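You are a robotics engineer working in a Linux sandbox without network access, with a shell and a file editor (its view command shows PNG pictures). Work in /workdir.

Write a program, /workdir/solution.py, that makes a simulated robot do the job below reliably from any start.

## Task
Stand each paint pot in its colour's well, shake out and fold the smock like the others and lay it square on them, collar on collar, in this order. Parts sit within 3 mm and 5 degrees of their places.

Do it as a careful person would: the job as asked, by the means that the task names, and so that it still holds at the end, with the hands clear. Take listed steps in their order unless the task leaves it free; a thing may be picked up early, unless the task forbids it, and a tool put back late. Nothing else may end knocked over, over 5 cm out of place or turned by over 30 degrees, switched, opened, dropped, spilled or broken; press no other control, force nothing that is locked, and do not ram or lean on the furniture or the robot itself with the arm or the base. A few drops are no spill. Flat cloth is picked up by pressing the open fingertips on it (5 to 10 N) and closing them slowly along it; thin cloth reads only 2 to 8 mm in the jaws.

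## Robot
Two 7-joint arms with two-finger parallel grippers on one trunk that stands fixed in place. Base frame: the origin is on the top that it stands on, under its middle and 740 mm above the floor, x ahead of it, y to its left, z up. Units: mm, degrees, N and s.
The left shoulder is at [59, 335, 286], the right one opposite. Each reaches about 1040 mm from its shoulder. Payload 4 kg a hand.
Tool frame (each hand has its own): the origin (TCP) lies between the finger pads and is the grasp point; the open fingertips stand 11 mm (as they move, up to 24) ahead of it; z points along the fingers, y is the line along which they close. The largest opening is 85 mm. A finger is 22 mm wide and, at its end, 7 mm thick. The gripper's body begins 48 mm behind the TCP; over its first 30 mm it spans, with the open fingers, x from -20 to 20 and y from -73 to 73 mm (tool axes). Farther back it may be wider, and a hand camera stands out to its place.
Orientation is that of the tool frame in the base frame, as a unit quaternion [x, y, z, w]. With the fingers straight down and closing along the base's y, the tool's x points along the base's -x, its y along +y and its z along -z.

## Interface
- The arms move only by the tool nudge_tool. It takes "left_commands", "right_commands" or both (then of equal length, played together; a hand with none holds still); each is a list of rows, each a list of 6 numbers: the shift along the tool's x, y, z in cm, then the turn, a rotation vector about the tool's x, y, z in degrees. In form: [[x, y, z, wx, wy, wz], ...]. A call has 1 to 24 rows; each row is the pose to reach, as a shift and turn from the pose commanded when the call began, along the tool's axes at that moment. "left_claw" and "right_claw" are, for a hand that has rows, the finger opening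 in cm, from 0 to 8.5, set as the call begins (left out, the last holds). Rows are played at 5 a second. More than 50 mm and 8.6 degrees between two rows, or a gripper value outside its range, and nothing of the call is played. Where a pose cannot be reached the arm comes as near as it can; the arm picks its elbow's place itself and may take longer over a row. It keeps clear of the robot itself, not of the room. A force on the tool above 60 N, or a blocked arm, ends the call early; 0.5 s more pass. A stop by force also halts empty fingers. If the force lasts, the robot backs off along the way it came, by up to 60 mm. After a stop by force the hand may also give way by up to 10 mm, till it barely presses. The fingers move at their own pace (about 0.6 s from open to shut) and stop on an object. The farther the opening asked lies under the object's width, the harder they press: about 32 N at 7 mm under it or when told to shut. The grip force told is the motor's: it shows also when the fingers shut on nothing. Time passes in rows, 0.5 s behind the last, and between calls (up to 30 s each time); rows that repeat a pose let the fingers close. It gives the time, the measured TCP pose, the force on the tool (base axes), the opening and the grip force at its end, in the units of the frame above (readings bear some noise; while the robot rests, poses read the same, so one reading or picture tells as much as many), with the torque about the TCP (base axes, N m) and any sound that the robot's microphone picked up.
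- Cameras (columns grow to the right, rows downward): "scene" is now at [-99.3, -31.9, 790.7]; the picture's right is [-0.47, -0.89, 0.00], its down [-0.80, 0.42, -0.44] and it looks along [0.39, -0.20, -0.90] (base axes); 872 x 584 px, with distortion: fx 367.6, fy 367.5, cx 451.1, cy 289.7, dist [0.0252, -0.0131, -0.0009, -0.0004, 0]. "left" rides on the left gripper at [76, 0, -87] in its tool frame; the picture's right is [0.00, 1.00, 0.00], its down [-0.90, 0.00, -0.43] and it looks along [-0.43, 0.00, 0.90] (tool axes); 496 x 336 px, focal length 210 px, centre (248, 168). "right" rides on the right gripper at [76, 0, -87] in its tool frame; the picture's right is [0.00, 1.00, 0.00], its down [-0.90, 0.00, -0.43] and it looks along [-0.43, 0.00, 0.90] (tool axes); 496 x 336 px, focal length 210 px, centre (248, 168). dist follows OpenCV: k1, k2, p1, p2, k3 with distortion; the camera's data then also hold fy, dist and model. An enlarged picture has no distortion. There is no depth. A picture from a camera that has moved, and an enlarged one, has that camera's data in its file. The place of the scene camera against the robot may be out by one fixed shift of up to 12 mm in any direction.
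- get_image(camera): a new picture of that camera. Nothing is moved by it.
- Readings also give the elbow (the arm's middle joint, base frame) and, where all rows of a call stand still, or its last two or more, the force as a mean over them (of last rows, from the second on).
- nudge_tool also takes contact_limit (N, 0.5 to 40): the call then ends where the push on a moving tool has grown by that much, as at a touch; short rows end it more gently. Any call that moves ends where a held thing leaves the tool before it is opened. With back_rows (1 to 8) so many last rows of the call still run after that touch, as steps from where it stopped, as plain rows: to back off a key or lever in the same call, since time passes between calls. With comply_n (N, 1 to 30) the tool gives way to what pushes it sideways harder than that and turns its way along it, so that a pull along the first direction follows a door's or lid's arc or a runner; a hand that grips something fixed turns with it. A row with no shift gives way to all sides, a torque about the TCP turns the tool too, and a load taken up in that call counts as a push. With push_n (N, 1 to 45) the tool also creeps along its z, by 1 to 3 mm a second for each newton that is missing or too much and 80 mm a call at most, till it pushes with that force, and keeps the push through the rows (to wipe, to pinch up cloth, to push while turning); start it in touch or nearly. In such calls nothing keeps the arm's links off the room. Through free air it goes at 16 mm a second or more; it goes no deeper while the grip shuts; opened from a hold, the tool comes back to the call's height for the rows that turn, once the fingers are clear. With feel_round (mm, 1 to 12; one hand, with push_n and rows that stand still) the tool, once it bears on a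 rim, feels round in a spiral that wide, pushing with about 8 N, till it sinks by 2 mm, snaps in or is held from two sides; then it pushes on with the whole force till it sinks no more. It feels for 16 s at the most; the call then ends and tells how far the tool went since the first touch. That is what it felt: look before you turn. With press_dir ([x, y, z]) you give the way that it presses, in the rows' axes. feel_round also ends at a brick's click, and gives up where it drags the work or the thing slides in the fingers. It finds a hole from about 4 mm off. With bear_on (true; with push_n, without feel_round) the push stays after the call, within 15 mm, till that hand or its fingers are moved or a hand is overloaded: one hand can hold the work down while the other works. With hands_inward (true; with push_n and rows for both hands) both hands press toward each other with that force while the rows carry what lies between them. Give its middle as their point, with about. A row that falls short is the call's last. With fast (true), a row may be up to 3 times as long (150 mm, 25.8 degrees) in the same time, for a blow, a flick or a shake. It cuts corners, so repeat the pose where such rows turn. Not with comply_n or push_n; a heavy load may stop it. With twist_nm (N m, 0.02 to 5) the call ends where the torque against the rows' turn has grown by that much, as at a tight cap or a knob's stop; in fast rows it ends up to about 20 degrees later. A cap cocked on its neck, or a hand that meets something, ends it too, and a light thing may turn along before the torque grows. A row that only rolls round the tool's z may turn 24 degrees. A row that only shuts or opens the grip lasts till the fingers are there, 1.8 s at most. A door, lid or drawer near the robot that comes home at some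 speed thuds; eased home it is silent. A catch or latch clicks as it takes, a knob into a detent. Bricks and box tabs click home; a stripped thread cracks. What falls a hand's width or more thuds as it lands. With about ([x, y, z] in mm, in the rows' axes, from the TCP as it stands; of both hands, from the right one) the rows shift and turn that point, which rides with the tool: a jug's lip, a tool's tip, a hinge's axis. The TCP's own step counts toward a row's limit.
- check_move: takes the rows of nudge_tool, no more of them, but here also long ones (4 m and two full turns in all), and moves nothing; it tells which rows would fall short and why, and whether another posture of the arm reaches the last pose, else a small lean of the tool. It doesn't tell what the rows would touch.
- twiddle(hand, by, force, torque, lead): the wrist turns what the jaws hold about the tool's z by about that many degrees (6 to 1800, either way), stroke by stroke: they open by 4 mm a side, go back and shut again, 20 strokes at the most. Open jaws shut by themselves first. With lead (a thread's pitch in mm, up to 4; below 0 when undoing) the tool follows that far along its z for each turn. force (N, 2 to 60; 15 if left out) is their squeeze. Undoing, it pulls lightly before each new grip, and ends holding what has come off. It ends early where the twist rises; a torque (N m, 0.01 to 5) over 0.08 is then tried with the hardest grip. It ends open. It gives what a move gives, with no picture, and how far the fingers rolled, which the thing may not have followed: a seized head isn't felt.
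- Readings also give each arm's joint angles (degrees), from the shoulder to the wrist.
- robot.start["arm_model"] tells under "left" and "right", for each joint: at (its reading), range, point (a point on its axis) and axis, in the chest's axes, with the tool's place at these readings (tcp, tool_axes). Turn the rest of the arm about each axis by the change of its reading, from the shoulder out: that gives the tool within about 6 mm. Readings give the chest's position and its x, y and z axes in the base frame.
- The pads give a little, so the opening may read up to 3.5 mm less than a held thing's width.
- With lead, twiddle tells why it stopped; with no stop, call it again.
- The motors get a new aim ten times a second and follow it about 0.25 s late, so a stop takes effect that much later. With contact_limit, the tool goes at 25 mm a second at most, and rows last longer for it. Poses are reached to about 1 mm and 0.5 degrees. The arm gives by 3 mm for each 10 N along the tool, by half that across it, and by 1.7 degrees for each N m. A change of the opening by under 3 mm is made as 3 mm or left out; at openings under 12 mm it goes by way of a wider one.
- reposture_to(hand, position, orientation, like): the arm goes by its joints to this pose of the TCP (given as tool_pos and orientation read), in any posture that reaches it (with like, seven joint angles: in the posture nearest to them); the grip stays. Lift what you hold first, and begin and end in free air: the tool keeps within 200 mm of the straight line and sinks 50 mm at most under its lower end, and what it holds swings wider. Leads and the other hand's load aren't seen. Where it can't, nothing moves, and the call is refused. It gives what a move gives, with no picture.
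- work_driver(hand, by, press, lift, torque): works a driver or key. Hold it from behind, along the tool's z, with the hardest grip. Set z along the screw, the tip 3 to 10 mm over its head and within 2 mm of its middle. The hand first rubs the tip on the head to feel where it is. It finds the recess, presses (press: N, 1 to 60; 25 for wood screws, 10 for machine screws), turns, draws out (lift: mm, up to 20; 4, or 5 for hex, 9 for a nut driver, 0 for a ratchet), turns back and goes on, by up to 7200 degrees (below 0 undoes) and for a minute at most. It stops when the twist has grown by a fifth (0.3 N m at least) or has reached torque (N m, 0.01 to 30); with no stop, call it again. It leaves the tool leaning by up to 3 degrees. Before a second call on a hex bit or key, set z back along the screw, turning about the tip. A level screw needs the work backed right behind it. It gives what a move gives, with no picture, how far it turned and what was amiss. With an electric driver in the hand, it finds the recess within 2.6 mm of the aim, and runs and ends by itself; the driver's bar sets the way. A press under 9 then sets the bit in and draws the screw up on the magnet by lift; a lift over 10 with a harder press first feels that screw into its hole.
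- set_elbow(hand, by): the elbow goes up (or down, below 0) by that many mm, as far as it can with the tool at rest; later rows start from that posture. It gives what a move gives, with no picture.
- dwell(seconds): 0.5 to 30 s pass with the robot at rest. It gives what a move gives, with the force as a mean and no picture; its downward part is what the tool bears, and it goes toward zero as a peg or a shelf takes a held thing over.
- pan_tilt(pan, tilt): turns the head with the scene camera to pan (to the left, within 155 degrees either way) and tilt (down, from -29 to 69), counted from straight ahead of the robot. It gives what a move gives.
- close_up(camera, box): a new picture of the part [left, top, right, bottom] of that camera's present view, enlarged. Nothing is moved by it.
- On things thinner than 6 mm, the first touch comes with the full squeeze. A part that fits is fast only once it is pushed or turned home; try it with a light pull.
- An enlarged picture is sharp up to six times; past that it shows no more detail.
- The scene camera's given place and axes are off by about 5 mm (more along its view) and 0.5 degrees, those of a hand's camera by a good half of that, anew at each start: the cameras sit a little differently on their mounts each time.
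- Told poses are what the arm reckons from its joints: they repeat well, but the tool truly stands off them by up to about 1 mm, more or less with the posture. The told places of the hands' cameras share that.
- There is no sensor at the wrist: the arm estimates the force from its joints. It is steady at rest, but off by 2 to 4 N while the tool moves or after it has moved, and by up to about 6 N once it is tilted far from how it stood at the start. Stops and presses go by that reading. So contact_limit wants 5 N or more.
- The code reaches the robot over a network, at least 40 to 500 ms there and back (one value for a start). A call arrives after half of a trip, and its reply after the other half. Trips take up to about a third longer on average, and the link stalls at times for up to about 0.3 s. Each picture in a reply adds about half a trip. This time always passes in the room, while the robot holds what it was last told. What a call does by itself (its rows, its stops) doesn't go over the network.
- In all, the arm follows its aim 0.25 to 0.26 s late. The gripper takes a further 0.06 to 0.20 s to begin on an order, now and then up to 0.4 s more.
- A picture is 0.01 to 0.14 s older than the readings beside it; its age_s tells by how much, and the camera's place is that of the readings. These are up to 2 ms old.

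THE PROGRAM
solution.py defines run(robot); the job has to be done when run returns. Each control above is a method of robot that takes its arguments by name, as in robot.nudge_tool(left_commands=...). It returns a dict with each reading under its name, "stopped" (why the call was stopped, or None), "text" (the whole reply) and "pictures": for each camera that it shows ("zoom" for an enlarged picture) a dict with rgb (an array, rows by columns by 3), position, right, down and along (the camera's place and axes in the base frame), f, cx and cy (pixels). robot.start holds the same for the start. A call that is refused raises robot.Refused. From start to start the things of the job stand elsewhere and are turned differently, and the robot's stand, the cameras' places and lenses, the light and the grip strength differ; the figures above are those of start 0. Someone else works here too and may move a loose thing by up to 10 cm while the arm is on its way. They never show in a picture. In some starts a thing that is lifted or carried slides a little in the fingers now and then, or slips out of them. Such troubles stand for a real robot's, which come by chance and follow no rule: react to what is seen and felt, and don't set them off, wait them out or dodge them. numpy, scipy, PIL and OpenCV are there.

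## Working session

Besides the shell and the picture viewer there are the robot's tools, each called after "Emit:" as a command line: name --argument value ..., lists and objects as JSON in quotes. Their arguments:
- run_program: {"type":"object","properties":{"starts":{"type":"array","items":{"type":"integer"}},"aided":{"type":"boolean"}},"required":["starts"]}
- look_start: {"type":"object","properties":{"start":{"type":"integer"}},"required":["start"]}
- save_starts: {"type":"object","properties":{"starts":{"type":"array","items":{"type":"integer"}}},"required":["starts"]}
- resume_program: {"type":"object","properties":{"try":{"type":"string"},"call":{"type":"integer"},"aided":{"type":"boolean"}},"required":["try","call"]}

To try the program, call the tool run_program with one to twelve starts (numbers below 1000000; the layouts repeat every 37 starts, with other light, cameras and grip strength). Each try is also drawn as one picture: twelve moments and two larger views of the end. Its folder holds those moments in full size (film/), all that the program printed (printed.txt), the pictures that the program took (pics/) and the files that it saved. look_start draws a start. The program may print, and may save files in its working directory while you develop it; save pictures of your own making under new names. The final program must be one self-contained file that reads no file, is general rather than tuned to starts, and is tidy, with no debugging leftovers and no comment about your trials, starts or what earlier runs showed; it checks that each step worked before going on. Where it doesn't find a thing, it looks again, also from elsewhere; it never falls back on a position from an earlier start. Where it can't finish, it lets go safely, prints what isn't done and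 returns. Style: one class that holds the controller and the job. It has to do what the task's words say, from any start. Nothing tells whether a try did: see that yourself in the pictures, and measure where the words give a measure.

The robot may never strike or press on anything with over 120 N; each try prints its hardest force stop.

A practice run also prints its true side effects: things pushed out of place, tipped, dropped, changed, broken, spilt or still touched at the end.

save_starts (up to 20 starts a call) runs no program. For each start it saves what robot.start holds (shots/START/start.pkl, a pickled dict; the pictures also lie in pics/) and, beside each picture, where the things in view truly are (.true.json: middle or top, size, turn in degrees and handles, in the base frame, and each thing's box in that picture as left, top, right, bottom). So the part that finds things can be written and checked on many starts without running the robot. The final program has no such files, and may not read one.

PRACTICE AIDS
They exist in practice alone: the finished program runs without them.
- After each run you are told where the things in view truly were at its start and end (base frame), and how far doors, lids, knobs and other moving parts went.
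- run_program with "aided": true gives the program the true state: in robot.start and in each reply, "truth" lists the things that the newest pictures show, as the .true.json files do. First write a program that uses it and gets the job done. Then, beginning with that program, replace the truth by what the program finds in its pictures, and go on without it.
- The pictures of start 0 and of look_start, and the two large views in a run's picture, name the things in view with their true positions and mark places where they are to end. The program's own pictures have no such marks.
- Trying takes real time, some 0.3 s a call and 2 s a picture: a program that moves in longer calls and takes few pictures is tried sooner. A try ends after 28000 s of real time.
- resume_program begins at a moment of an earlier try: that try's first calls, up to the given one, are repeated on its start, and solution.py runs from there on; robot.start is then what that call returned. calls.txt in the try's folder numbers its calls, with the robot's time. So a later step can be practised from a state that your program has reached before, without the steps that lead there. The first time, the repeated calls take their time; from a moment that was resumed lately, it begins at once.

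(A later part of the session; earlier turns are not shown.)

Emit:
run_program --starts '[22,34,18,33,13,30,7,12,6,36,0,1]' --aided true

```text
start 22: the program ran to its end; ended at 955 s after 487 calls; force stops 0; side effects: none; picture: runs/043_start22/film.png
truly, at the start (base frame, mm): paint pot middle [351.0, 61.0, 18.0], turned -6.0 degrees; paint pot middle [464.0, -116.0, 18.0], turned -86.0 degrees; paint pot middle [347.0, -156.0, 32.0], turned -144.0 degrees; paint pot middle [465.0, -24.0, 19.0], turned 98.0 degrees; paint pot middle [280.0, -98.0, 32.0], turned -90.0 degrees; yellow painting smock middle [-34.0, -864.0, 32.0], its own corners (two of the hem, then the upper outer ends) [[-1.0, -936.0, 1.0], [-35.0, -871.0, 1.0], [40.0, -782.0, 1.0], [-86.0, -942.0, 1.0]], the middle of its top edge [-43.0, -778.0, 5.0], 20% lying open; folded smock middle [300.0, -748.0, 40.0], turned 84.0 degrees; folded smock middle [290.0, -745.0, 19.0], turned 81.0 degrees; smock board middle [295.0, -752.0, 5.0], turned 83.0 degrees; pots board middle [270.0, -85.0, 5.0], turned 90.0 degrees; beech pot holder middle [188.0, -85.0, 18.0], turned 90.0 degrees
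truly, at the end (base frame, mm): paint pot middle [78.0, -162.0, 40.0], turned -85.0 degrees; paint pot middle [76.0, -105.0, 40.0], turned -76.0 degrees; paint pot middle [73.0, -45.0, 40.0], turned -126.0 degrees; paint pot middle [138.0, -159.0, 40.0], turned 0.0 degrees; paint pot middle [133.0, -43.0, 40.0], turned -73.0 degrees; yellow painting smock middle [257.0, -416.0, 8.0], its own corners (two of the hem, then the upper outer ends) [[343.0, -225.0, 2.0], [174.0, -205.0, 17.0], [265.0, -554.0, 8.0], [451.0, -469.0, 6.0]], the middle of its top edge [227.0, -596.0, 2.0], 65% lying open
LATE

start 34: the program ran to its end; ended at 731 s after 363 calls; force stops 0; side effects: none; picture: runs/043_start34/film.png
truly, at the start (base frame, mm): paint pot middle [382.0, 56.0, 23.0], turned 16.0 degrees; paint pot middle [515.0, -179.0, 32.0], turned 119.0 degrees; paint pot middle [415.0, -153.0, 32.0], turned 100.0 degrees; paint pot middle [492.0, -20.0, 32.0], turned -150.0 degrees; paint pot middle [440.0, -94.0, 32.0], turned 95.0 degrees; yellow painting smock middle [91.0, -886.0, 32.0], its own corners (two of the hem, then the upper outer ends) [[103.0, -964.0, 1.0], [88.0, -893.0, 1.0], [186.0, -828.0, 1.0], [19.0, -947.0, 1.0]], the middle of its top edge [106.0, -801.0, 5.0], 21% lying open; folded smock middle [400.0, -798.0, 40.0], turned 76.0 degrees; folded smock middle [390.0, -797.0, 19.0], turned 74.0 degrees; smock board middle [393.0, -801.0, 5.0], turned 75.0 degrees; pots board middle [370.0, -85.0, 5.0], turned 90.0 degrees; beech pot holder middle [288.0, -85.0, 18.0], turned 90.0 degrees
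truly, at the end (base frame, mm): paint pot middle [258.0, -143.0, 40.0], turned 14.0 degrees; paint pot middle [260.0, -85.0, 40.0], turned 149.0 degrees; paint pot middle [259.0, -28.0, 40.0], turned 130.0 degrees; paint pot middle [320.0, -144.0, 40.0], turned -150.0 degrees; paint pot middle [319.0, -28.0, 40.0], turned 109.0 degrees; yellow painting smock middle [408.0, -802.0, 63.0], its own corners (two of the hem, then the upper outer ends) [[296.0, -836.0, 52.0], [336.0, -720.0, 62.0], [384.0, -705.0, 68.0], [353.0, -775.0, 61.0]], the middle of its top edge [301.0, -773.0, 53.0], 30% lying open; folded smock middle [398.0, -796.0, 40.0], turned 77.0 degrees; folded smock middle [388.0, -795.0, 19.0], turned 75.0 degrees
Done.

start 18: the program ran to its end; ended at 678 s after 361 calls; force stops 0; side effects: none; picture: runs/043_start18/film.png
truly, at the start (base frame, mm): paint pot middle [444.0, 63.0, 18.0], turned 6.0 degrees; paint pot middle [509.0, -183.0, 32.0], turned 104.0 degrees; paint pot middle [401.0, -170.0, 32.0], turned -110.0 degrees; paint pot middle [501.0, -55.0, 32.0], turned -117.0 degrees; paint pot middle [389.0, -80.0, 32.0], turned 177.0 degrees; yellow painting smock middle [103.0, -833.0, 32.0], its own corners (two of the hem, then the upper outer ends) [[125.0, -909.0, 1.0], [101.0, -841.0, 1.0], [189.0, -764.0, 1.0], [40.0, -903.0, 1.0]], the middle of its top edge [107.0, -747.0, 5.0], 20% lying open; folded smock middle [394.0, -787.0, 40.0], turned 93.0 degrees; pots board middle [370.0, -85.0, 5.0], turned 90.0 degrees; beech pot holder middle [288.0, -85.0, 18.0], turned 90.0 degrees; folded smock middle [383.0, -793.0, 19.0], turned 91.0 degrees; smock board middle [389.0, -792.0, 5.0], turned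 92.0 degrees
truly, at the end (base frame, mm): paint pot middle [258.0, -142.0, 40.0], turned -126.0 degrees; paint pot middle [258.0, -85.0, 40.0], turned 135.0 degrees; paint pot middle [258.0, -27.0, 40.0], turned -95.0 degrees; paint pot middle [319.0, -143.0, 40.0], turned -117.0 degrees; paint pot middle [318.0, -26.0, 40.0], turned -167.0 degrees; yellow painting smock middle [408.0, -787.0, 63.0], its own corners (two of the hem, then the upper outer ends) [[323.0, -842.0, 69.0], [310.0, -748.0, 56.0], [344.0, -725.0, 71.0], [345.0, -791.0, 61.0]], the middle of its top edge [301.0, -804.0, 54.0], 27% lying open; folded smock middle [396.0, -785.0, 40.0], turned 93.0 degrees; folded smock middle [384.0, -791.0, 19.0], turned 91.0 degrees
Done.

start 33: the program ran to its end; ended at 984 s after 446 calls; force stops 0; side effects: none; picture: runs/043_start33/film.png
truly, at the start (base frame, mm): paint pot middle [243.0, 137.0, 23.0], turned -120.0 degrees; paint pot middle [410.0, -101.0, 32.0], turned 98.0 degrees; paint pot middle [415.0, -156.0, 32.0], turned -95.0 degrees; paint pot middle [418.0, 60.0, 19.0], turned 179.0 degrees; paint pot middle [315.0, -85.0, 32.0], turned 150.0 degrees; yellow painting smock middle [-14.0, -861.0, 32.0], its own corners (two of the hem, then the upper outer ends) [[0.0, -939.0, 1.0], [-17.0, -868.0, 1.0], [79.0, -801.0, 1.0], [-84.0, -924.0, 1.0]], the middle of its top edge [-1.0, -776.0, 5.0], 20% lying open; pots board middle [270.0, -85.0, 5.0], turned 90.0 degrees; beech pot holder middle [188.0, -85.0, 18.0], turned 90.0 degrees
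truly, at the end (base frame, mm): paint pot middle [159.0, -143.0, 40.0], turned -121.0 degrees; paint pot middle [158.0, -86.0, 40.0], turned 67.0 degrees; paint pot middle [218.0, -144.0, 40.0], turned -125.0 degrees; paint pot middle [408.0, 266.0, 19.0], turned -162.0 degrees; paint pot middle [219.0, -27.0, 40.0], turned 165.0 degrees; yellow painting smock middle [161.0, -457.0, 13.0], its own corners (two of the hem, then the upper outer ends) [[276.0, -450.0, 2.0], [136.0, -212.0, 11.0], [217.0, -314.0, 2.0], [147.0, -697.0, 4.0]], the middle of its top edge [198.0, -555.0, 2.0], 32% lying open
LATE

start 13: the program ran to its end; ended at 705 s after 345 calls; force stops 0; side effects: none; picture: runs/043_start13/film.png
truly, at the start (base frame, mm): paint pot middle [263.0, 240.0, 23.0], turned -1.0 degrees; paint pot middle [400.0, 36.0, 32.0], turned -79.0 degrees; paint pot middle [385.0, -75.0, 18.0], turned 4.0 degrees; paint pot middle [382.0, 99.0, 32.0], turned 125.0 degrees; paint pot middle [315.0, 65.0, 32.0], turned 150.0 degrees; yellow painting smock middle [-29.0, -670.0, 32.0], its own corners (two of the hem, then the upper outer ends) [[-40.0, -749.0, 1.0], [-34.0, -676.0, 1.0], [78.0, -641.0, 1.0], [-115.0, -709.0, 1.0]], the middle of its top edge [10.0, -593.0, 5.0], 21% lying open; folded smock middle [306.0, -709.0, 40.0], turned 95.0 degrees; folded smock middle [294.0, -716.0, 19.0], turned 92.0 degrees; smock board middle [301.0, -714.0, 5.0], turned 94.0 degrees; pots board middle [270.0, 65.0, 5.0], turned 90.0 degrees
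truly, at the end (base frame, mm): paint pot middle [158.0, 7.0, 40.0], turned -1.0 degrees; paint pot middle [159.0, 65.0, 40.0], turned -49.0 degrees; paint pot middle [157.0, 124.0, 40.0], turned -155.0 degrees; paint pot middle [217.0, 8.0, 40.0], turned 110.0 degrees; paint pot middle [219.0, 123.0, 40.0], turned 165.0 degrees; yellow painting smock middle [307.0, -702.0, 65.0], its own corners (two of the hem, then the upper outer ends) [[222.0, -751.0, 56.0], [228.0, -640.0, 69.0], [236.0, -630.0, 72.0], [262.0, -686.0, 64.0]], the middle of its top edge [190.0, -725.0, 49.0], 30% lying open
Done.

start 30: the program ran to its end; ended at 790 s after 392 calls; force stops 0; side effects: none; picture: runs/043_start30/film.png
truly, at the start (base frame, mm): paint pot middle [251.0, 266.0, 23.0], turned 35.0 degrees; paint pot middle [393.0, 47.0, 32.0], turned 171.0 degrees; paint pot middle [318.0, 35.0, 32.0], turned -133.0 degrees; paint pot middle [402.0, 165.0, 32.0], turned 91.0 degrees; paint pot middle [315.0, 154.0, 32.0], turned -7.0 degrees; yellow painting smock middle [7.0, -653.0, 32.0], its own corners (two of the hem, then the upper outer ends) [[12.0, -732.0, 1.0], [4.0, -660.0, 1.0], [106.0, -603.0, 1.0], [-69.0, -708.0, 1.0]], the middle of its top edge [30.0, -569.0, 5.0], 21% lying open; folded smock middle [308.0, -632.0, 40.0], turned 83.0 degrees; pots board middle [270.0, 115.0, 5.0], turned 90.0 degrees; folded smock middle [298.0, -629.0, 19.0], turned 80.0 degrees; smock board middle [303.0, -636.0, 5.0], turned 81.0 degrees
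truly, at the end (base frame, mm): paint pot middle [159.0, 63.0, 40.0], turned 36.0 degrees; paint pot middle [158.0, 122.0, 40.0], turned -156.0 degrees; paint pot middle [156.0, 179.0, 40.0], turned -175.0 degrees; paint pot middle [220.0, 66.0, 40.0], turned 78.0 degrees; paint pot middle [216.0, 182.0, 40.0], turned 14.0 degrees; yellow painting smock middle [326.0, -628.0, 63.0], its own corners (two of the hem, then the upper outer ends) [[219.0, -633.0, 55.0], [239.0, -566.0, 59.0], [279.0, -538.0, 67.0], [286.0, -611.0, 61.0]], the middle of its top edge [218.0, -628.0, 57.0], 27% lying open
Done.

start 7: the program ran to its end; ended at 646 s after 357 calls; force stops 0; side effects: none; picture: runs/043_start7/film.png
truly, at the start (base frame, mm): paint pot middle [359.0, 353.0, 23.0], turned 92.0 degrees; paint pot middle [401.0, 227.0, 32.0], turned -164.0 degrees; paint pot middle [408.0, 82.0, 32.0], turned 15.0 degrees; paint pot middle [507.0, 68.0, 32.0], turned 36.0 degrees; paint pot middle [383.0, 143.0, 32.0], turned 176.0 degrees; yellow painting smock middle [95.0, -615.0, 32.0], its own corners (two of the hem, then the upper outer ends) [[74.0, -691.0, 1.0], [89.0, -620.0, 1.0], [205.0, -601.0, 1.0], [4.0, -642.0, 1.0]], the middle of its top edge [143.0, -543.0, 5.0], 20% lying open; pots board middle [370.0, 165.0, 5.0], turned 90.0 degrees; beech pot holder middle [288.0, 165.0, 18.0], turned 90.0 degrees; folded smock middle [398.0, -591.0, 40.0], turned 106.0 degrees
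truly, at the end (base frame, mm): paint pot middle [260.0, 112.0, 40.0], turned 53.0 degrees; paint pot middle [258.0, 169.0, 40.0], turned -149.0 degrees; paint pot middle [256.0, 228.0, 40.0], turned 17.0 degrees; paint pot middle [319.0, 114.0, 40.0], turned 52.0 degrees; paint pot middle [317.0, 230.0, 40.0], turned 178.0 degrees; yellow painting smock middle [405.0, -583.0, 64.0], its own corners (two of the hem, then the upper outer ends) [[332.0, -641.0, 55.0], [337.0, -550.0, 56.0], [328.0, -533.0, 60.0], [337.0, -599.0, 69.0]], the middle of its top edge [289.0, -627.0, 51.0], 31% lying open; folded smock middle [395.0, -584.0, 40.0], turned 106.0 degrees; folded smock middle [386.0, -596.0, 19.0], turned 103.0 degrees; smock board middle [392.0, -590.0, 5.0], turned 105.0 degrees
Done.

start 12: the program ran to its end; ended at 711 s after 384 calls; force stops 0; side effects: none; picture: runs/043_start12/film.png
truly, at the start (base frame, mm): paint pot middle [400.0, 258.0, 19.0], turned 10.0 degrees; paint pot middle [490.0, 59.0, 32.0], turned -112.0 degrees; paint pot middle [415.0, 47.0, 32.0], turned 100.0 degrees; paint pot middle [482.0, 149.0, 32.0], turned 125.0 degrees; paint pot middle [415.0, 115.0, 32.0], turned 150.0 degrees; yellow painting smock middle [94.0, -647.0, 32.0], its own corners (two of the hem, then the upper outer ends) [[79.0, -725.0, 1.0], [88.0, -652.0, 1.0], [201.0, -623.0, 1.0], [6.0, -681.0, 1.0]], the middle of its top edge [136.0, -571.0, 5.0], 21% lying open; beech pot holder middle [288.0, 115.0, 18.0], turned 90.0 degrees; pots board middle [370.0, 115.0, 5.0], turned 90.0 degrees; folded smock middle [394.0, -645.0, 40.0], turned 95.0 degrees; folded smock middle [381.0, -652.0, 19.0], turned 92.0 degrees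; smock board middle [389.0, -650.0, 5.0], turned 94.0 degrees
truly, at the end (base frame, mm): paint pot middle [258.0, 54.0, 40.0], turned -136.0 degrees; paint pot middle [261.0, 112.0, 40.0], turned -128.0 degrees; paint pot middle [264.0, 169.0, 40.0], turned 98.0 degrees; paint pot middle [318.0, 52.0, 40.0], turned 110.0 degrees; paint pot middle [323.0, 168.0, 40.0], turned 158.0 degrees; yellow painting smock middle [407.0, -647.0, 64.0], its own corners (two of the hem, then the upper outer ends) [[305.0, -675.0, 66.0], [315.0, -587.0, 67.0], [371.0, -594.0, 67.0], [360.0, -643.0, 75.0]], the middle of its top edge [296.0, -667.0, 64.0], 28% lying open
Done.

start 6: the program ran to its end; ended at 691 s after 325 calls; force stops 0; side effects: none; picture: runs/043_start6/film.png
truly, at the start (base frame, mm): paint pot middle [180.0, 313.0, 23.0], turned -180.0 degrees; paint pot middle [396.0, 139.0, 32.0], turned 2.0 degrees; paint pot middle [353.0, 199.0, 32.0], turned 94.0 degrees; paint pot middle [299.0, 267.0, 32.0], turned 93.0 degrees; paint pot middle [265.0, 187.0, 32.0], turned 29.0 degrees; yellow painting smock middle [607.0, -610.0, 32.0], its own corners (two of the hem, then the upper outer ends) [[649.0, -677.0, 2.0], [607.0, -618.0, 1.0], [670.0, -519.0, 1.0], [566.0, -695.0, 1.0]], the middle of its top edge [586.0, -526.0, 5.0], 20% lying open; folded smock middle [751.0, -326.0, 40.0], turned 123.0 degrees; pots board middle [251.0, 130.0, 5.0], turned 135.0 degrees; folded smock middle [742.0, -332.0, 19.0], turned 121.0 degrees; smock board middle [749.0, -333.0, 5.0], turned 122.0 degrees; beech pot holder middle [193.0, 72.0, 18.0], turned 135.0 degrees
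truly, at the end (base frame, mm): paint pot middle [219.0, 12.0, 40.0], turned -58.0 degrees; paint pot middle [179.0, 53.0, 40.0], turned 32.0 degrees; paint pot middle [138.0, 94.0, 40.0], turned 108.0 degrees; paint pot middle [262.0, 53.0, 40.0], turned 78.0 degrees; paint pot middle [181.0, 136.0, 40.0], turned 30.0 degrees; yellow painting smock middle [762.0, -313.0, 64.0], its own corners (two of the hem, then the upper outer ends) [[745.0, -388.0, 62.0], [677.0, -332.0, 64.0], [666.0, -272.0, 52.0], [690.0, -338.0, 70.0]], the middle of its top edge [650.0, -374.0, 52.0], 33% lying open; folded smock middle [748.0, -325.0, 40.0], turned 124.0 degrees; folded smock middle [740.0, -331.0, 19.0], turned 121.0 degrees
Done.

start 36: the program ran to its end; ended at 1061 s after 451 calls; force stops 0; side effects: none; picture: runs/043_start36/film.png
truly, at the start (base frame, mm): paint pot middle [355.0, 173.0, 23.0], turned -21.0 degrees; paint pot middle [458.0, -184.0, 18.0], turned -1.0 degrees; paint pot middle [455.0, 38.0, 32.0], turned 69.0 degrees; paint pot middle [469.0, -45.0, 32.0], turned 125.0 degrees; paint pot middle [344.0, 3.0, 32.0], turned -122.0 degrees; yellow painting smock middle [48.0, -814.0, 32.0], its own corners (two of the hem, then the upper outer ends) [[36.0, -892.0, 1.0], [43.0, -820.0, 1.0], [156.0, -787.0, 1.0], [-38.0, -851.0, 1.0]], the middle of its top edge [88.0, -737.0, 5.0], 21% lying open; folded smock middle [355.0, -761.0, 40.0], turned 85.0 degrees; folded smock middle [345.0, -759.0, 19.0], turned 82.0 degrees; smock board middle [349.0, -765.0, 5.0], turned 84.0 degrees; pots board middle [320.0, -35.0, 5.0], turned 90.0 degrees; beech pot holder middle [238.0, -35.0, 18.0], turned 90.0 degrees
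truly, at the end (base frame, mm): paint pot middle [207.0, -92.0, 40.0], turned -36.0 degrees; paint pot middle [207.0, -34.0, 40.0], turned -64.0 degrees; paint pot middle [207.0, 24.0, 40.0], turned 70.0 degrees; paint pot middle [267.0, -92.0, 40.0], turned 141.0 degrees; paint pot middle [267.0, 24.0, 40.0], turned -108.0 degrees; yellow painting smock middle [208.0, -472.0, 14.0], its own corners (two of the hem, then the upper outer ends) [[388.0, -351.0, 2.0], [157.0, -231.0, 5.0], [190.0, -435.0, 1.0], [161.0, -580.0, 23.0]], the middle of its top edge [193.0, -568.0, 2.0], 45% lying open
LATE

start 0: the program ran to its end; ended at 1071 s after 521 calls; force stops 0; side effects: none; picture: runs/043_start0/film.png
truly, at the start (base frame, mm): paint pot middle [324.0, 339.0, 23.0], turned -69.0 degrees; paint pot middle [376.0, 106.0, 32.0], turned -87.0 degrees; paint pot middle [315.0, 97.0, 32.0], turned 100.0 degrees; paint pot middle [397.0, 306.0, 19.0], turned 169.0 degrees; paint pot middle [324.0, 198.0, 32.0], turned -162.0 degrees; yellow painting smock middle [-31.0, -627.0, 32.0], its own corners (two of the hem, then the upper outer ends) [[4.0, -698.0, 1.0], [-32.0, -635.0, 1.0], [41.0, -543.0, 1.0], [-80.0, -708.0, 1.0]], the middle of its top edge [-43.0, -541.0, 5.0], 21% lying open; pots board middle [270.0, 165.0, 5.0], turned 90.0 degrees; beech pot holder middle [188.0, 165.0, 18.0], turned 90.0 degrees
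truly, at the end (base frame, mm): paint pot middle [156.0, 107.0, 40.0], turned -61.0 degrees; paint pot middle [156.0, 165.0, 40.0], turned -102.0 degrees; paint pot middle [158.0, 222.0, 40.0], turned -173.0 degrees; paint pot middle [216.0, 108.0, 40.0], turned -127.0 degrees; paint pot middle [216.0, 223.0, 40.0], turned -162.0 degrees; yellow painting smock middle [273.0, -177.0, 7.0], its own corners (two of the hem, then the upper outer ends) [[211.0, 28.0, 12.0], [365.0, 55.0, 2.0], [502.0, -257.0, 2.0], [260.0, -292.0, 6.0]], the middle of its top edge [267.0, -362.0, 2.0], 74% lying open
LATE

start 1: the program ran to its end; ended at 1017 s after 470 calls; force stops 0; side effects: none; picture: runs/043_start1/film.png
truly, at the start (base frame, mm): paint pot middle [446.0, 179.0, 23.0], turned -34.0 degrees; paint pot middle [496.0, -13.0, 32.0], turned -17.0 degrees; paint pot middle [415.0, -53.0, 32.0], turned 100.0 degrees; paint pot middle [506.0, 94.0, 32.0], turned -109.0 degrees; paint pot middle [385.0, 17.0, 32.0], turned -74.0 degrees; yellow painting smock middle [110.0, -748.0, 32.0], its own corners (two of the hem, then the upper outer ends) [[105.0, -827.0, 1.0], [105.0, -754.0, 1.0], [214.0, -711.0, 1.0], [27.0, -793.0, 1.0]], the middle of its top edge [142.0, -668.0, 5.0], 21% lying open; folded smock middle [384.0, -702.0, 40.0], turned 95.0 degrees; pots board middle [370.0, 15.0, 5.0], turned 90.0 degrees; folded smock middle [371.0, -709.0, 19.0], turned 92.0 degrees; beech pot holder middle [288.0, 15.0, 18.0], turned 90.0 degrees; smock board middle [379.0, -707.0, 5.0], turned 93.0 degrees
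truly, at the end (base frame, mm): paint pot middle [258.0, -43.0, 40.0], turned -34.0 degrees; paint pot middle [258.0, 14.0, 40.0], turned 13.0 degrees; paint pot middle [258.0, 74.0, 40.0], turned 100.0 degrees; paint pot middle [318.0, -43.0, 40.0], turned -109.0 degrees; paint pot middle [319.0, 73.0, 40.0], turned -59.0 degrees; yellow painting smock middle [335.0, -320.0, 7.0], its own corners (two of the hem, then the upper outer ends) [[421.0, -104.0, 2.0], [275.0, -109.0, 6.0], [336.0, -454.0, 8.0], [548.0, -383.0, 3.0]], the middle of its top edge [317.0, -509.0, 2.0], 70% lying open
LATE
```

```bash
cd /workdir && ls && ls -d tries/* 2>/dev/null | tail -15; wc -l src/*.py dev/*.py | tail -50
```

```text
dev
pics
runs
shots
solution.py
src
src_bak1
src_bak2
src_bak3
start0
    18 dev/e9.py
     9 dev/ed.py
    49 dev/f1.py
    11 dev/full.py
    23 dev/geo.py
  1590 dev/job.py
    11 dev/k.py
    10 dev/last.py
    48 dev/lib.py
    28 dev/lint.py
    17 dev/mont.py
    10 dev/o.py
    19 dev/p1.py
     7 dev/p2.py
     9 dev/r19.py
    34 dev/res.py
    30 dev/show.py
    14 dev/t.py
    21 dev/t_collar.py
    15 dev/t_collar2.py
    14 dev/t_collar3.py
    13 dev/t_final.py
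    44 dev/t_fit.py
    29 dev/t_flaps.py
    18 dev/t_gate.py
    22 dev/t_gate2.py
    35 dev/t_held.py
    11 dev/t_holder.py
    48 dev/t_mock.py
    36 dev/t_neck.py
    15 dev/t_new.py
    12 dev/t_pack.py
    34 dev/t_pair.py
    11 dev/t_sat.py
    12 dev/t_scene.py
    27 dev/t_seated.py
    15 dev/t_seated2.py
    10 dev/t_seated3.py
    13 dev/t_seated4.py
    19 dev/t_seq.py
    10 dev/t_time.py
    22 dev/t_wall.py
     7 dev/tr.py
    44 dev/trace.py
    34 dev/x1.py
    24 dev/x2.py
    23 dev/x3.py
    36 dev/x4.py
    39 dev/x5.py
  5054 total
```

```bash
cd /workdir && cat src/a_head.py
```

```text
"""Stand the paint pots in their wells, then shake out, fold and stack the smock.

Lengths are in mm and angles in degrees, in the robot's base frame. A hand pose is
[x, y, z, yaw, lean x, lean y]: the point of the shut fingertips, the heading of the
camera side with the fingers down, and the way the fingers then swing from the vertical.
"""
import itertools

import cv2
import numpy as np
from scipy.interpolate import CubicHermiteSpline
from scipy.optimize import least_squares
from scipy.spatial.transform import Rotation

HANDS = ('left', 'right')
OTHER = {'left': 'right', 'right': 'left'}

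# The robot
UPPER_ARM, FOREARM, WRIST_TO_TIP, TCP_TO_TIP, PAD_TO_TIP = 421, 314, 334, 24, 12
CAMERA_FROM_TIP = np.array([76., 0., -111.])
HAND_BALLS = np.array([[0, 0, -20, 22], [0, 0, -60, 40], [0, 0, -110, 42], [72, 0, -111, 32], [45, 0, -160, 50]])
ARM_RADIUS, ARM_GAP = 48, 45
CLEAR_ROWS = 0.57   # share of a hand camera's rows that the fingers never cover

# The pots and their holder
COLOURS = ('red', 'orange', 'green', 'blue', 'black')
POT_RADIUS, POT_HEIGHT, LID_RADIUS, LID_HEIGHT = 17.5, 45, 18.7, 10.5
HOLE_RADIUS, RING_RADIUS, BOARD_TOP, WELL_FLOOR, HOLDER_TOP = 18.2, 24, 9, 17.5, 27
HOLDER = np.array([176, 120])
PAD_HEIGHT = 39     # where the pads grip a standing pot, over its foot
CARRY_HEIGHT = 105

# The smocks. Points on one are given from the middle of its hem: to the side, then toward the collar.
HALF_OUTLINE = np.array([[0, 0], [160, 0], [158, 255], [190, 228], [245, 300], [140, 373], [52, 422], [0, 412]])
FOLDED, PILE_BOARD, PILE_TOP, NECK_ON_PILE = np.array([189, 229]), np.array([220, 270]), 51, 107
PACKAGE = np.array([180, 211])  # the size to fold to: it spreads to that of the others when it is laid on them
HEM_WIDTH = 158     # the hem is folded narrower, so that it stays hidden under the top layer
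ATTEMPTS = 4
NECK_HALF_WIDTH = 47
SLEEVE_GRIP = 195   # how far to the side a sleeve is pinched


def heading(angle):
    return np.array([np.cos(np.radians(angle)), np.sin(np.radians(angle))])


def bearing(vector):
    return np.degrees(np.arctan2(vector[1], vector[0]))


def wrap(angle):
    return (angle + 180) % 360 - 180


def across(vector):
    return np.array([-vector[1], vector[0]])


def norm(vector):
    return np.linalg.norm(vector, axis=-1)


def placed(points, frame):
    """Plane points from a frame [x, y, heading], whose second axis has that heading, in the base frame."""
    return frame[:2] + np.asarray(points) @ [heading(frame[2] - 90), heading(frame[2])]


def local(points, frame):
    return (points - frame[:2]) @ np.array([heading(frame[2] - 90), heading(frame[2])]).T


def pose(point, z, yaw, lean=(0, 0)):
    return np.array([point[0], point[1], z, yaw, lean[0], lean[1]], float)


def swing(lean):
    return Rotation.from_rotvec([lean[1], -lean[0], 0], degrees=True).as_matrix()


def axes(p):
    """The tool's axes at a pose, as the columns of a matrix."""
    c, s = heading(p[3])
    return swing(p[4:]) @ np.array([[c, s, 0], [s, -c, 0], [0, 0, -1]])


def pose_of(tip, frame):
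    """The pose with these tool axes and this fingertip point."""
    flat = norm(frame[:2, 2])
    lean = frame[:2, 2] / max(flat, 1e-9) * np.degrees(np.arctan2(flat, -frame[2, 2]))
    return pose(tip, tip[2], bearing(swing(lean).T @ frame[:, 0]), lean)


def hand_points(p, opening):
    """The points that stand out most on a hand with this opening."""
    half = opening / 2
    points = [[x, side * y, z] for side in (-1, 1) for x, y, z in (
        (-11, half + 3, -1), (11, half + 3, -1), (0, half + 14, -9), (-11, half + 14, -9), (11, half + 14, -9),
        (0, half + 22, -35), (-14, half + 32, -48), (14, half + 32, -48), (0, 60, -72),
        (95, 20, -99), (60, 20, -99), (-55, 20, -106), (80, 45, -150))]
    return p[:3] + points @ axes(p).T


def outside(points, frame, size):
    """How far plane points lie outside an oblong about a frame's origin."""
    return (abs(local(points, frame)) - size / 2).max(-1)


def lifted(points, z):
    points = np.asarray(points, float)
    return np.concatenate([points, np.full(points.shape[:-1] + (1,), float(z))], -1)


def project(picture, points):
    """Pixel places of points in space; far outside the picture for those it can't show."""
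    rays = np.asarray(points, float) - picture['position']
    depth = np.maximum(rays @ picture['along'], 1e-3)
    x, y = rays @ picture['right'] / depth, rays @ picture['down'] / depth
    r2 = np.minimum(x * x + y * y, 3)
    k1, k2, p1, p2, k3 = picture.get('dist', np.zeros(5))
    gain = 1 + k1 * r2 + k2 * r2 ** 2 + k3 * r2 ** 3
    x, y = np.clip(x, -5, 5), np.clip(y, -5, 5)
    x, y = x * gain + 2 * p1 * x * y + p2 * (r2 + 2 * x * x), y * gain + p1 * (r2 + 2 * y * y) + 2 * p2 * x * y
    return np.stack([picture['cx'] + picture['f'] * x, picture['cy'] + picture.get('fy', picture['f']) * y], -1)


def sample(picture, points):
    """Colours at a grid of points in space, with the table's colour as 1; NaN where unseen."""
    uv = project(picture, points).astype(np.float32)
    return cv2.remap(picture['tones'], uv[..., 0], uv[..., 1], cv2.INTER_LINEAR,
                     borderMode=cv2.BORDER_CONSTANT, borderValue=(np.nan,) * 3)


def grid(centre, reach, step):
    """A square grid of plane points; x grows with the row and y with the column."""
    line = np.arange(-reach, reach + step / 2, step)
    return np.stack(np.meshgrid(centre[0] + line, centre[1] + line, indexing='ij'), -1)


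def coloured(tones, name):
    """Mask of the samples that have a material's colour."""
    r, g, b = np.moveaxis(tones, -1, 0)
    if name == 'red':
        return (g < 0.5 * r) & (b < 0.55 * r) & (b > 0.7 * g) & (r > 0.35)
    if name == 'orange':
        return (g < 0.64 * r) & (b < 0.34 * r) & (b < 0.68 * g) & (r > 0.45)
    if name == 'green':
        return (r < 0.82 * g) & (b < 0.8 * g) & (g > 0.2)
    if name == 'blue':
        return (r < 0.72 * b) & (g < 0.76 * b) & (b > 0.35)
    if name == 'black':
        return (r < 0.58) & (g < 0.48) & (b < 0.52) & (np.ptp(tones, axis=-1) < 0.16)
    if name == 'beech':
        return (g > 0.53 * r) & (g < 0.72 * r) & (b >= 0.34 * r) & (b < 0.58 * r) & (r > 0.7)
    if name == 'wood':
        return (g > 0.53 * r) & (g < 0.88 * r) & (b >= 0.34 * r) & (b < 0.78 * r)
    return (abs(r - g) < 0.04 * g) & (abs(b - g) < 0.08 * g) & (g > 0.45)


def disc(radius):
    line = np.arange(-int(radius), int(radius) + 1)
    return (np.hypot(line[:, None], line) <= radius).astype(np.uint8)


def tidy(mask, close, opening):
    """Bridges gaps and drops specks of these radii (in cells)."""
    mask = cv2.morphologyEx(mask.astype(np.uint8), cv2.MORPH_CLOSE, disc(close))
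    return cv2.morphologyEx(mask, cv2.MORPH_OPEN, disc(opening)) > 0


def yellow(tones):
    """Mask of the cloth in a grid of colours; against wood it has to be the stronger in colour."""
    r, g, b = np.moveaxis(tones, -1, 0)
    strength = 1 - 2 * b / (r + g + 1e-3)
    wood = cv2.dilate(tidy((strength > 0.16) & (strength < 0.45), 0, 3).astype(np.uint8), disc(3))
    return (strength > 0.31 + 0.16 * wood) & (g > 0.64 * r) & (g < 0.98 * r) & (r > 0.2)


def blobs(mask):
    """The connected parts of a mask, with their holes filled, the largest first."""
    outlines = cv2.findContours(mask.astype(np.uint8), cv2.RETR_EXTERNAL, cv2.CHAIN_APPROX_NONE)[0]
    outlines = sorted(outlines, key=cv2.contourArea, reverse=True)[:8]
    return [cv2.drawContours(np.zeros(mask.shape, np.uint8), [o], 0, 1, -1) > 0 for o in outlines]


def rim(mask):
    return mask & (cv2.erode(mask.astype(np.uint8), disc(1)) == 0)


def climb(score, starts, steps, halvings=4):
    """The best of some rows of parameters, improved in ever smaller steps, and its score."""
    starts = np.asarray(starts, float)
    best = starts[score(starts).argmax()]
    moves = np.array(list(itertools.product((0, -1, 1), repeat=len(best)))) * steps
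    for _ in range(60):
        scores = score(best + moves)
        best = best + moves[scores.argmax()]
        if scores.argmax() == 0:
            moves, halvings = moves / 2, halvings - 1
            if halvings < 0:
                break
    return best, scores.max()


def contrast(picture, points, normals, palest=np.inf):
    """How clearly the picture shows an edge along each row of points in space, where the inside isn't too pale."""
    steps = [norm(np.log((sample(picture, points + gap * normals) + 0.05)
                         / (sample(picture, points - gap * normals) + 0.05))) for gap in (0.4, 1, 2.5)]
    inside = sample(picture, points - 1.5 * normals).min(-1) < palest
    return (inside * np.tanh(np.nan_to_num(steps) * 1.5)).mean((0, 2))


def fit_circle(picture, guess, reach, radii, free_height=False):
    """Middle and contrast of level circles about one point within reach of a guess."""
    normals = np.tile(lifted(heading(np.arange(0, 360, 7.5)).T, 0), (len(radii), 1))
    outline = np.repeat(radii, 48)[:, None] * normals
    return climb(lambda middles: contrast(picture, middles[:, None] + outline, normals),
                 lifted(grid(guess, reach, 1).reshape(-1, 2), guess[2]), [0.5, 0.5, 4 * free_height])


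def fit_held_pot(picture, foot, frame):
    """Shift (along x and z of a frame) from its expected foot, and contrast, of a pot that is gripped along y."""
    lid, base = (lifted(heading(angles).T, 0) for angles in (np.r_[130:231:5], np.r_[-50:51:5]))
    outline = np.vstack([LID_RADIUS * lid + [0, 0, POT_HEIGHT - 0.5], POT_RADIUS * base + [0, 0, 0.5]]) @ frame.T
    normals = np.vstack([lid, base]) @ frame.T

    def score(shifts):
        points = foot + (shifts @ frame[:, ::2].T)[:, None] + outline
        return contrast(picture, points, normals, 0.6) - abs(shifts) @ [1 / 100, 1 / 45]

    return climb(score, list(itertools.product(range(-9, 10), range(-14, 10))), [0.5, 0.5])


def fit_lying_pot(picture, guess):
    """Middle, heading of the lid and contrast of a lying pot that is seen from above."""
    along = np.linspace(-POT_HEIGHT / 2 + 2, POT_HEIGHT / 2 - 1.5, 16)
    radii = np.where(along > POT_HEIGHT / 2 - LID_HEIGHT, LID_RADIUS, POT_RADIUS)
    arc = heading(np.linspace(25, 155, 8)).T
    outline = np.vstack([np.c_[along, side * radii, 0 * along + 2, np.tile([0, side, 0], (16, 1))] for side in (-1, 1)]
                        + [np.c_[np.full(8, end * POT_HEIGHT / 2), radius * arc, np.tile([end, 0, 0], (8, 1))]
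                           for end, radius in ((-1, POT_RADIUS - 1), (1, LID_RADIUS - 1))])

    def score(pots):
        turns = Rotation.from_euler('z', pots[:, 3:], degrees=True).as_matrix().transpose(0, 2, 1)
        return contrast(picture, pots[:, None, :3] + outline[:, :3] @ turns, outline[:, 3:] @ turns)

    starts = [[*point, LID_RADIUS, angle] for point in grid(guess, 6, 3).reshape(-1, 2) for angle in range(0, 180, 9)]
    first = climb(score, starts, [1, 1, 3, 3])
    return max(first, climb(score, [first[0] + [0, 0, 0, 180]], [1, 1, 3, 3]), key=lambda fit: fit[1])


def smock_distance(points):
    """How far points in a smock's own frame lie outside (or, below 0, inside) its flat outline."""
    points = np.stack([abs(points[..., 0]), points[..., 1]], -1)[..., None, :]
    starts, edges = HALF_OUTLINE[:-1], np.diff(HALF_OUTLINE, axis=0)
    offsets = points - starts
    shares = np.clip((offsets * edges).sum(-1) / (edges ** 2).sum(-1), 0, 1)
    rising = offsets[..., 1] / np.where(edges[:, 1], edges[:, 1], 1e-9)
    crossings = ((rising >= 0) & (rising < 1) & (rising * edges[:, 0] > offsets[..., 0])).sum(-1)
    return norm(offsets - shares[..., None] * edges).min(-1) * (1 - 2 * (crossings % 2))


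def mirrored(points, offset, angle):
    """Plane points mirrored in the line that lies this far along a heading, and their distance past it."""
    normal = np.moveaxis(heading(angle), 0, -1)
    past = (points * normal).sum(-1) - offset
    return points - 2 * past[..., None] * normal, past


def fit_smock(outline, crease):
    """Fits a smock with one fold to outline points; gives its frame, the fold (offset, heading) and the misfit."""
    middle = outline.mean(0)
    outline = outline[::max(1, len(outline) // 110)] - middle
    distances = smock_distance(grid((0, 230), 600, 3)).astype(np.float32)

    def score(shapes):
        x, y, turn, offset, angle = shapes.T[..., None]
        images, past = mirrored(outline, offset, angle)
        c, s = heading(turn)
        layers = []
        for dx, dy in ((p[..., 0] - x, p[..., 1] - y) for p in (outline, images)):
            row, column = (((600 + d) / 3).astype(np.float32) for d in (dx * s - dy * c, dx * c + dy * s))
            layers.append(cv2.remap(distances, column, row, cv2.INTER_LINEAR, borderMode=cv2.BORDER_REPLICATE))
        return -np.minimum(abs(np.maximum(np.minimum(*layers), past)), 22).mean(-1)

    fits = []
    offset, angle = crease[0] - middle @ heading(crease[1]), crease[1]
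    for sector in range(0, 360, 60):
        starts = [[*(heading(angle) * (offset - depth) + heading(angle + 90) * aside), turn, offset, angle]
                  for turn in range(sector, sector + 60, 6) for depth in range(0, 240, 15) for aside in range(-60, 61, 20)]
        fits.append(climb(score, starts, [6, 6, 3, 4, 2], 2))
    (x, y, turn, offset, angle), fit = max(fits, key=lambda fit: fit[1])
    return np.r_[middle + [x, y] - 230 * heading(turn), turn], (offset + middle @ heading(angle), angle), -fit


def straight_side(cells, rough):
    """Offset and heading of the side of a patch that faces about along a heading."""
    angles = rough + np.arange(-12, 12.1, 0.5)
    angle = angles[np.percentile((cells - cells.mean(0)) @ heading(angles), 99, axis=0).argmin()]
    return (cells @ heading(angle)).max(), angle


def outline_of(points, known, cloth):
    """The points round a patch, but for those where it goes on out of sight."""
    row, column = cv2.findContours(cloth.astype(np.uint8), cv2.RETR_EXTERNAL, cv2.CHAIN_APPROX_NONE)[0][0][:, 0, ::-1].T
    clear = cv2.erode(known.astype(np.uint8), disc(2))[row, column] > 0
    return points[row[clear], column[clear]]


def neck_middle(cells, frame, side):
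    """The middle of the neck of a smock that lies along a frame, told by the neck's tip on one side."""
    flat = local(cells, frame) * [side, 1] - [NECK_HALF_WIDTH, 0]
    flat = flat[abs(flat[:, 0]) < 32]
    return placed(flat[flat[:, 1] > flat[:, 1].max() - 4].mean(0) * [side, 1], frame) if len(flat) else frame[:2] + np.nan


def seams(picture, frame):
    """How much a folded smock shows of the dark lines of a neckband at the end that its frame points to."""
    tones = sample(picture, lifted(placed(grid((0, 0), 45, 1) * [1, 0.6] + [0, 68], frame), PILE_TOP))
    light = cv2.blur(np.nan_to_num(tones[..., 0]), (1, 5))
    lines = cv2.morphologyEx(light, cv2.MORPH_BLACKHAT, np.ones((1, 13), np.uint8))
    plain = cv2.erode(yellow(tones).astype(np.uint8), disc(6))
    return (plain * lines).mean()


def find_collar(picture, frame, height):
    """Where in its frame a folded smock's neck lies, by the dark arc of the front seam, and how clear that is."""
    arc = 58 * heading(np.linspace(200, 340, 29)).T
    necks = grid((0, NECK_ON_PILE), 60, 2).reshape(-1, 2)
    inner, seam, outer = (
        np.log(np.nan_to_num(sample(picture, lifted(placed(necks[:, None] + scale * arc, frame), height))[..., 0], nan=1) + 0.05)
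        for scale in (0.9, 1, 1.1))
    darkness = 100 * np.clip(np.minimum(inner, outer) - seam, -0.05, 0.1).mean(1)
    return necks[darkness.argmax()], darkness.max()


def patch_tones(picture, frame, middle, reach, height):
    """Colours over an oblong that is given in a frame."""
    return sample(picture, lifted(placed(grid((0, 0), 1, 1 / 30) * reach + middle, frame), height))


def paint(tones):
    """Mask of the paint spots, which only a smock's front has."""
    r, g, b = np.moveaxis(tones, -1, 0)
    return (g < 0.62 * r) | (g > r) | (b > 0.62 * g)


def wrinkles(tones):
    """How strongly creases shade the cloth, in percent."""
    light = np.log(np.nan_to_num(tones[..., 0], nan=1) + 0.02)
    light[cv2.dilate(paint(tones).astype(np.uint8), disc(4)) > 0] = np.median(light)
    return 100 * np.percentile(abs(cv2.GaussianBlur(light, (0, 0), 1.5) - cv2.GaussianBlur(light, (0, 0), 6)), 98)


def steered(first, last, side):
    """Frames that take a board, pushed square on a long edge, as near to a frame as gentle bends allow."""
    way = last[:2] - first[:2]
    normals = [side * heading(frame[2] + 90) for frame in (first, last)]
    straight, length = bearing(sum(normals)), norm(way)
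    end = first[:2] + length * heading(straight + np.clip(wrap(bearing(way) - straight), -length / 45, length / 45))
    curve = CubicHermiteSpline([0, 1], [first[:2], end], length * np.array(normals))
    return [np.r_[curve(share), wrap(bearing(side * curve(share, 1)) - 90)] for share in np.linspace(0, 1, int(length / 48) + 2)]


def sides(flat, rows):
    """How far a patch, given in its own frame, reaches to either side at some distances along it."""
    rows = [flat[abs(flat[:, 1] - along) < 3, 0] for along in rows]
    return np.array([[row.max(initial=0), -row.min(initial=0)] for row in rows])


def boxed(cells, rough):
    """The frame (at the middle of its low end, about along a heading) and the width and length of an oblong patch."""
    frame = np.r_[cells.mean(0), rough]
    for _ in range(3):
        flat = local(cells, frame)
        rows = np.linspace(*np.percentile(flat[:, 1], [8, 85]), 20)
        slope, middle = np.polyfit(rows, sides(flat, rows) @ [0.5, -0.5], 1)
        frame = np.r_[placed([middle, 0], frame), frame[2] - np.degrees(np.arctan(slope))]
    flat = local(cells, frame)
    end = flat[abs(flat[:, 0]) < 20, 1].min(initial=0)
    size = np.ptp(np.percentile(flat[:, 0], [2, 98])) / 0.96, flat[:, 1].max() - end
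    return np.r_[placed([0, end], frame), frame[2]], np.array(size)
```

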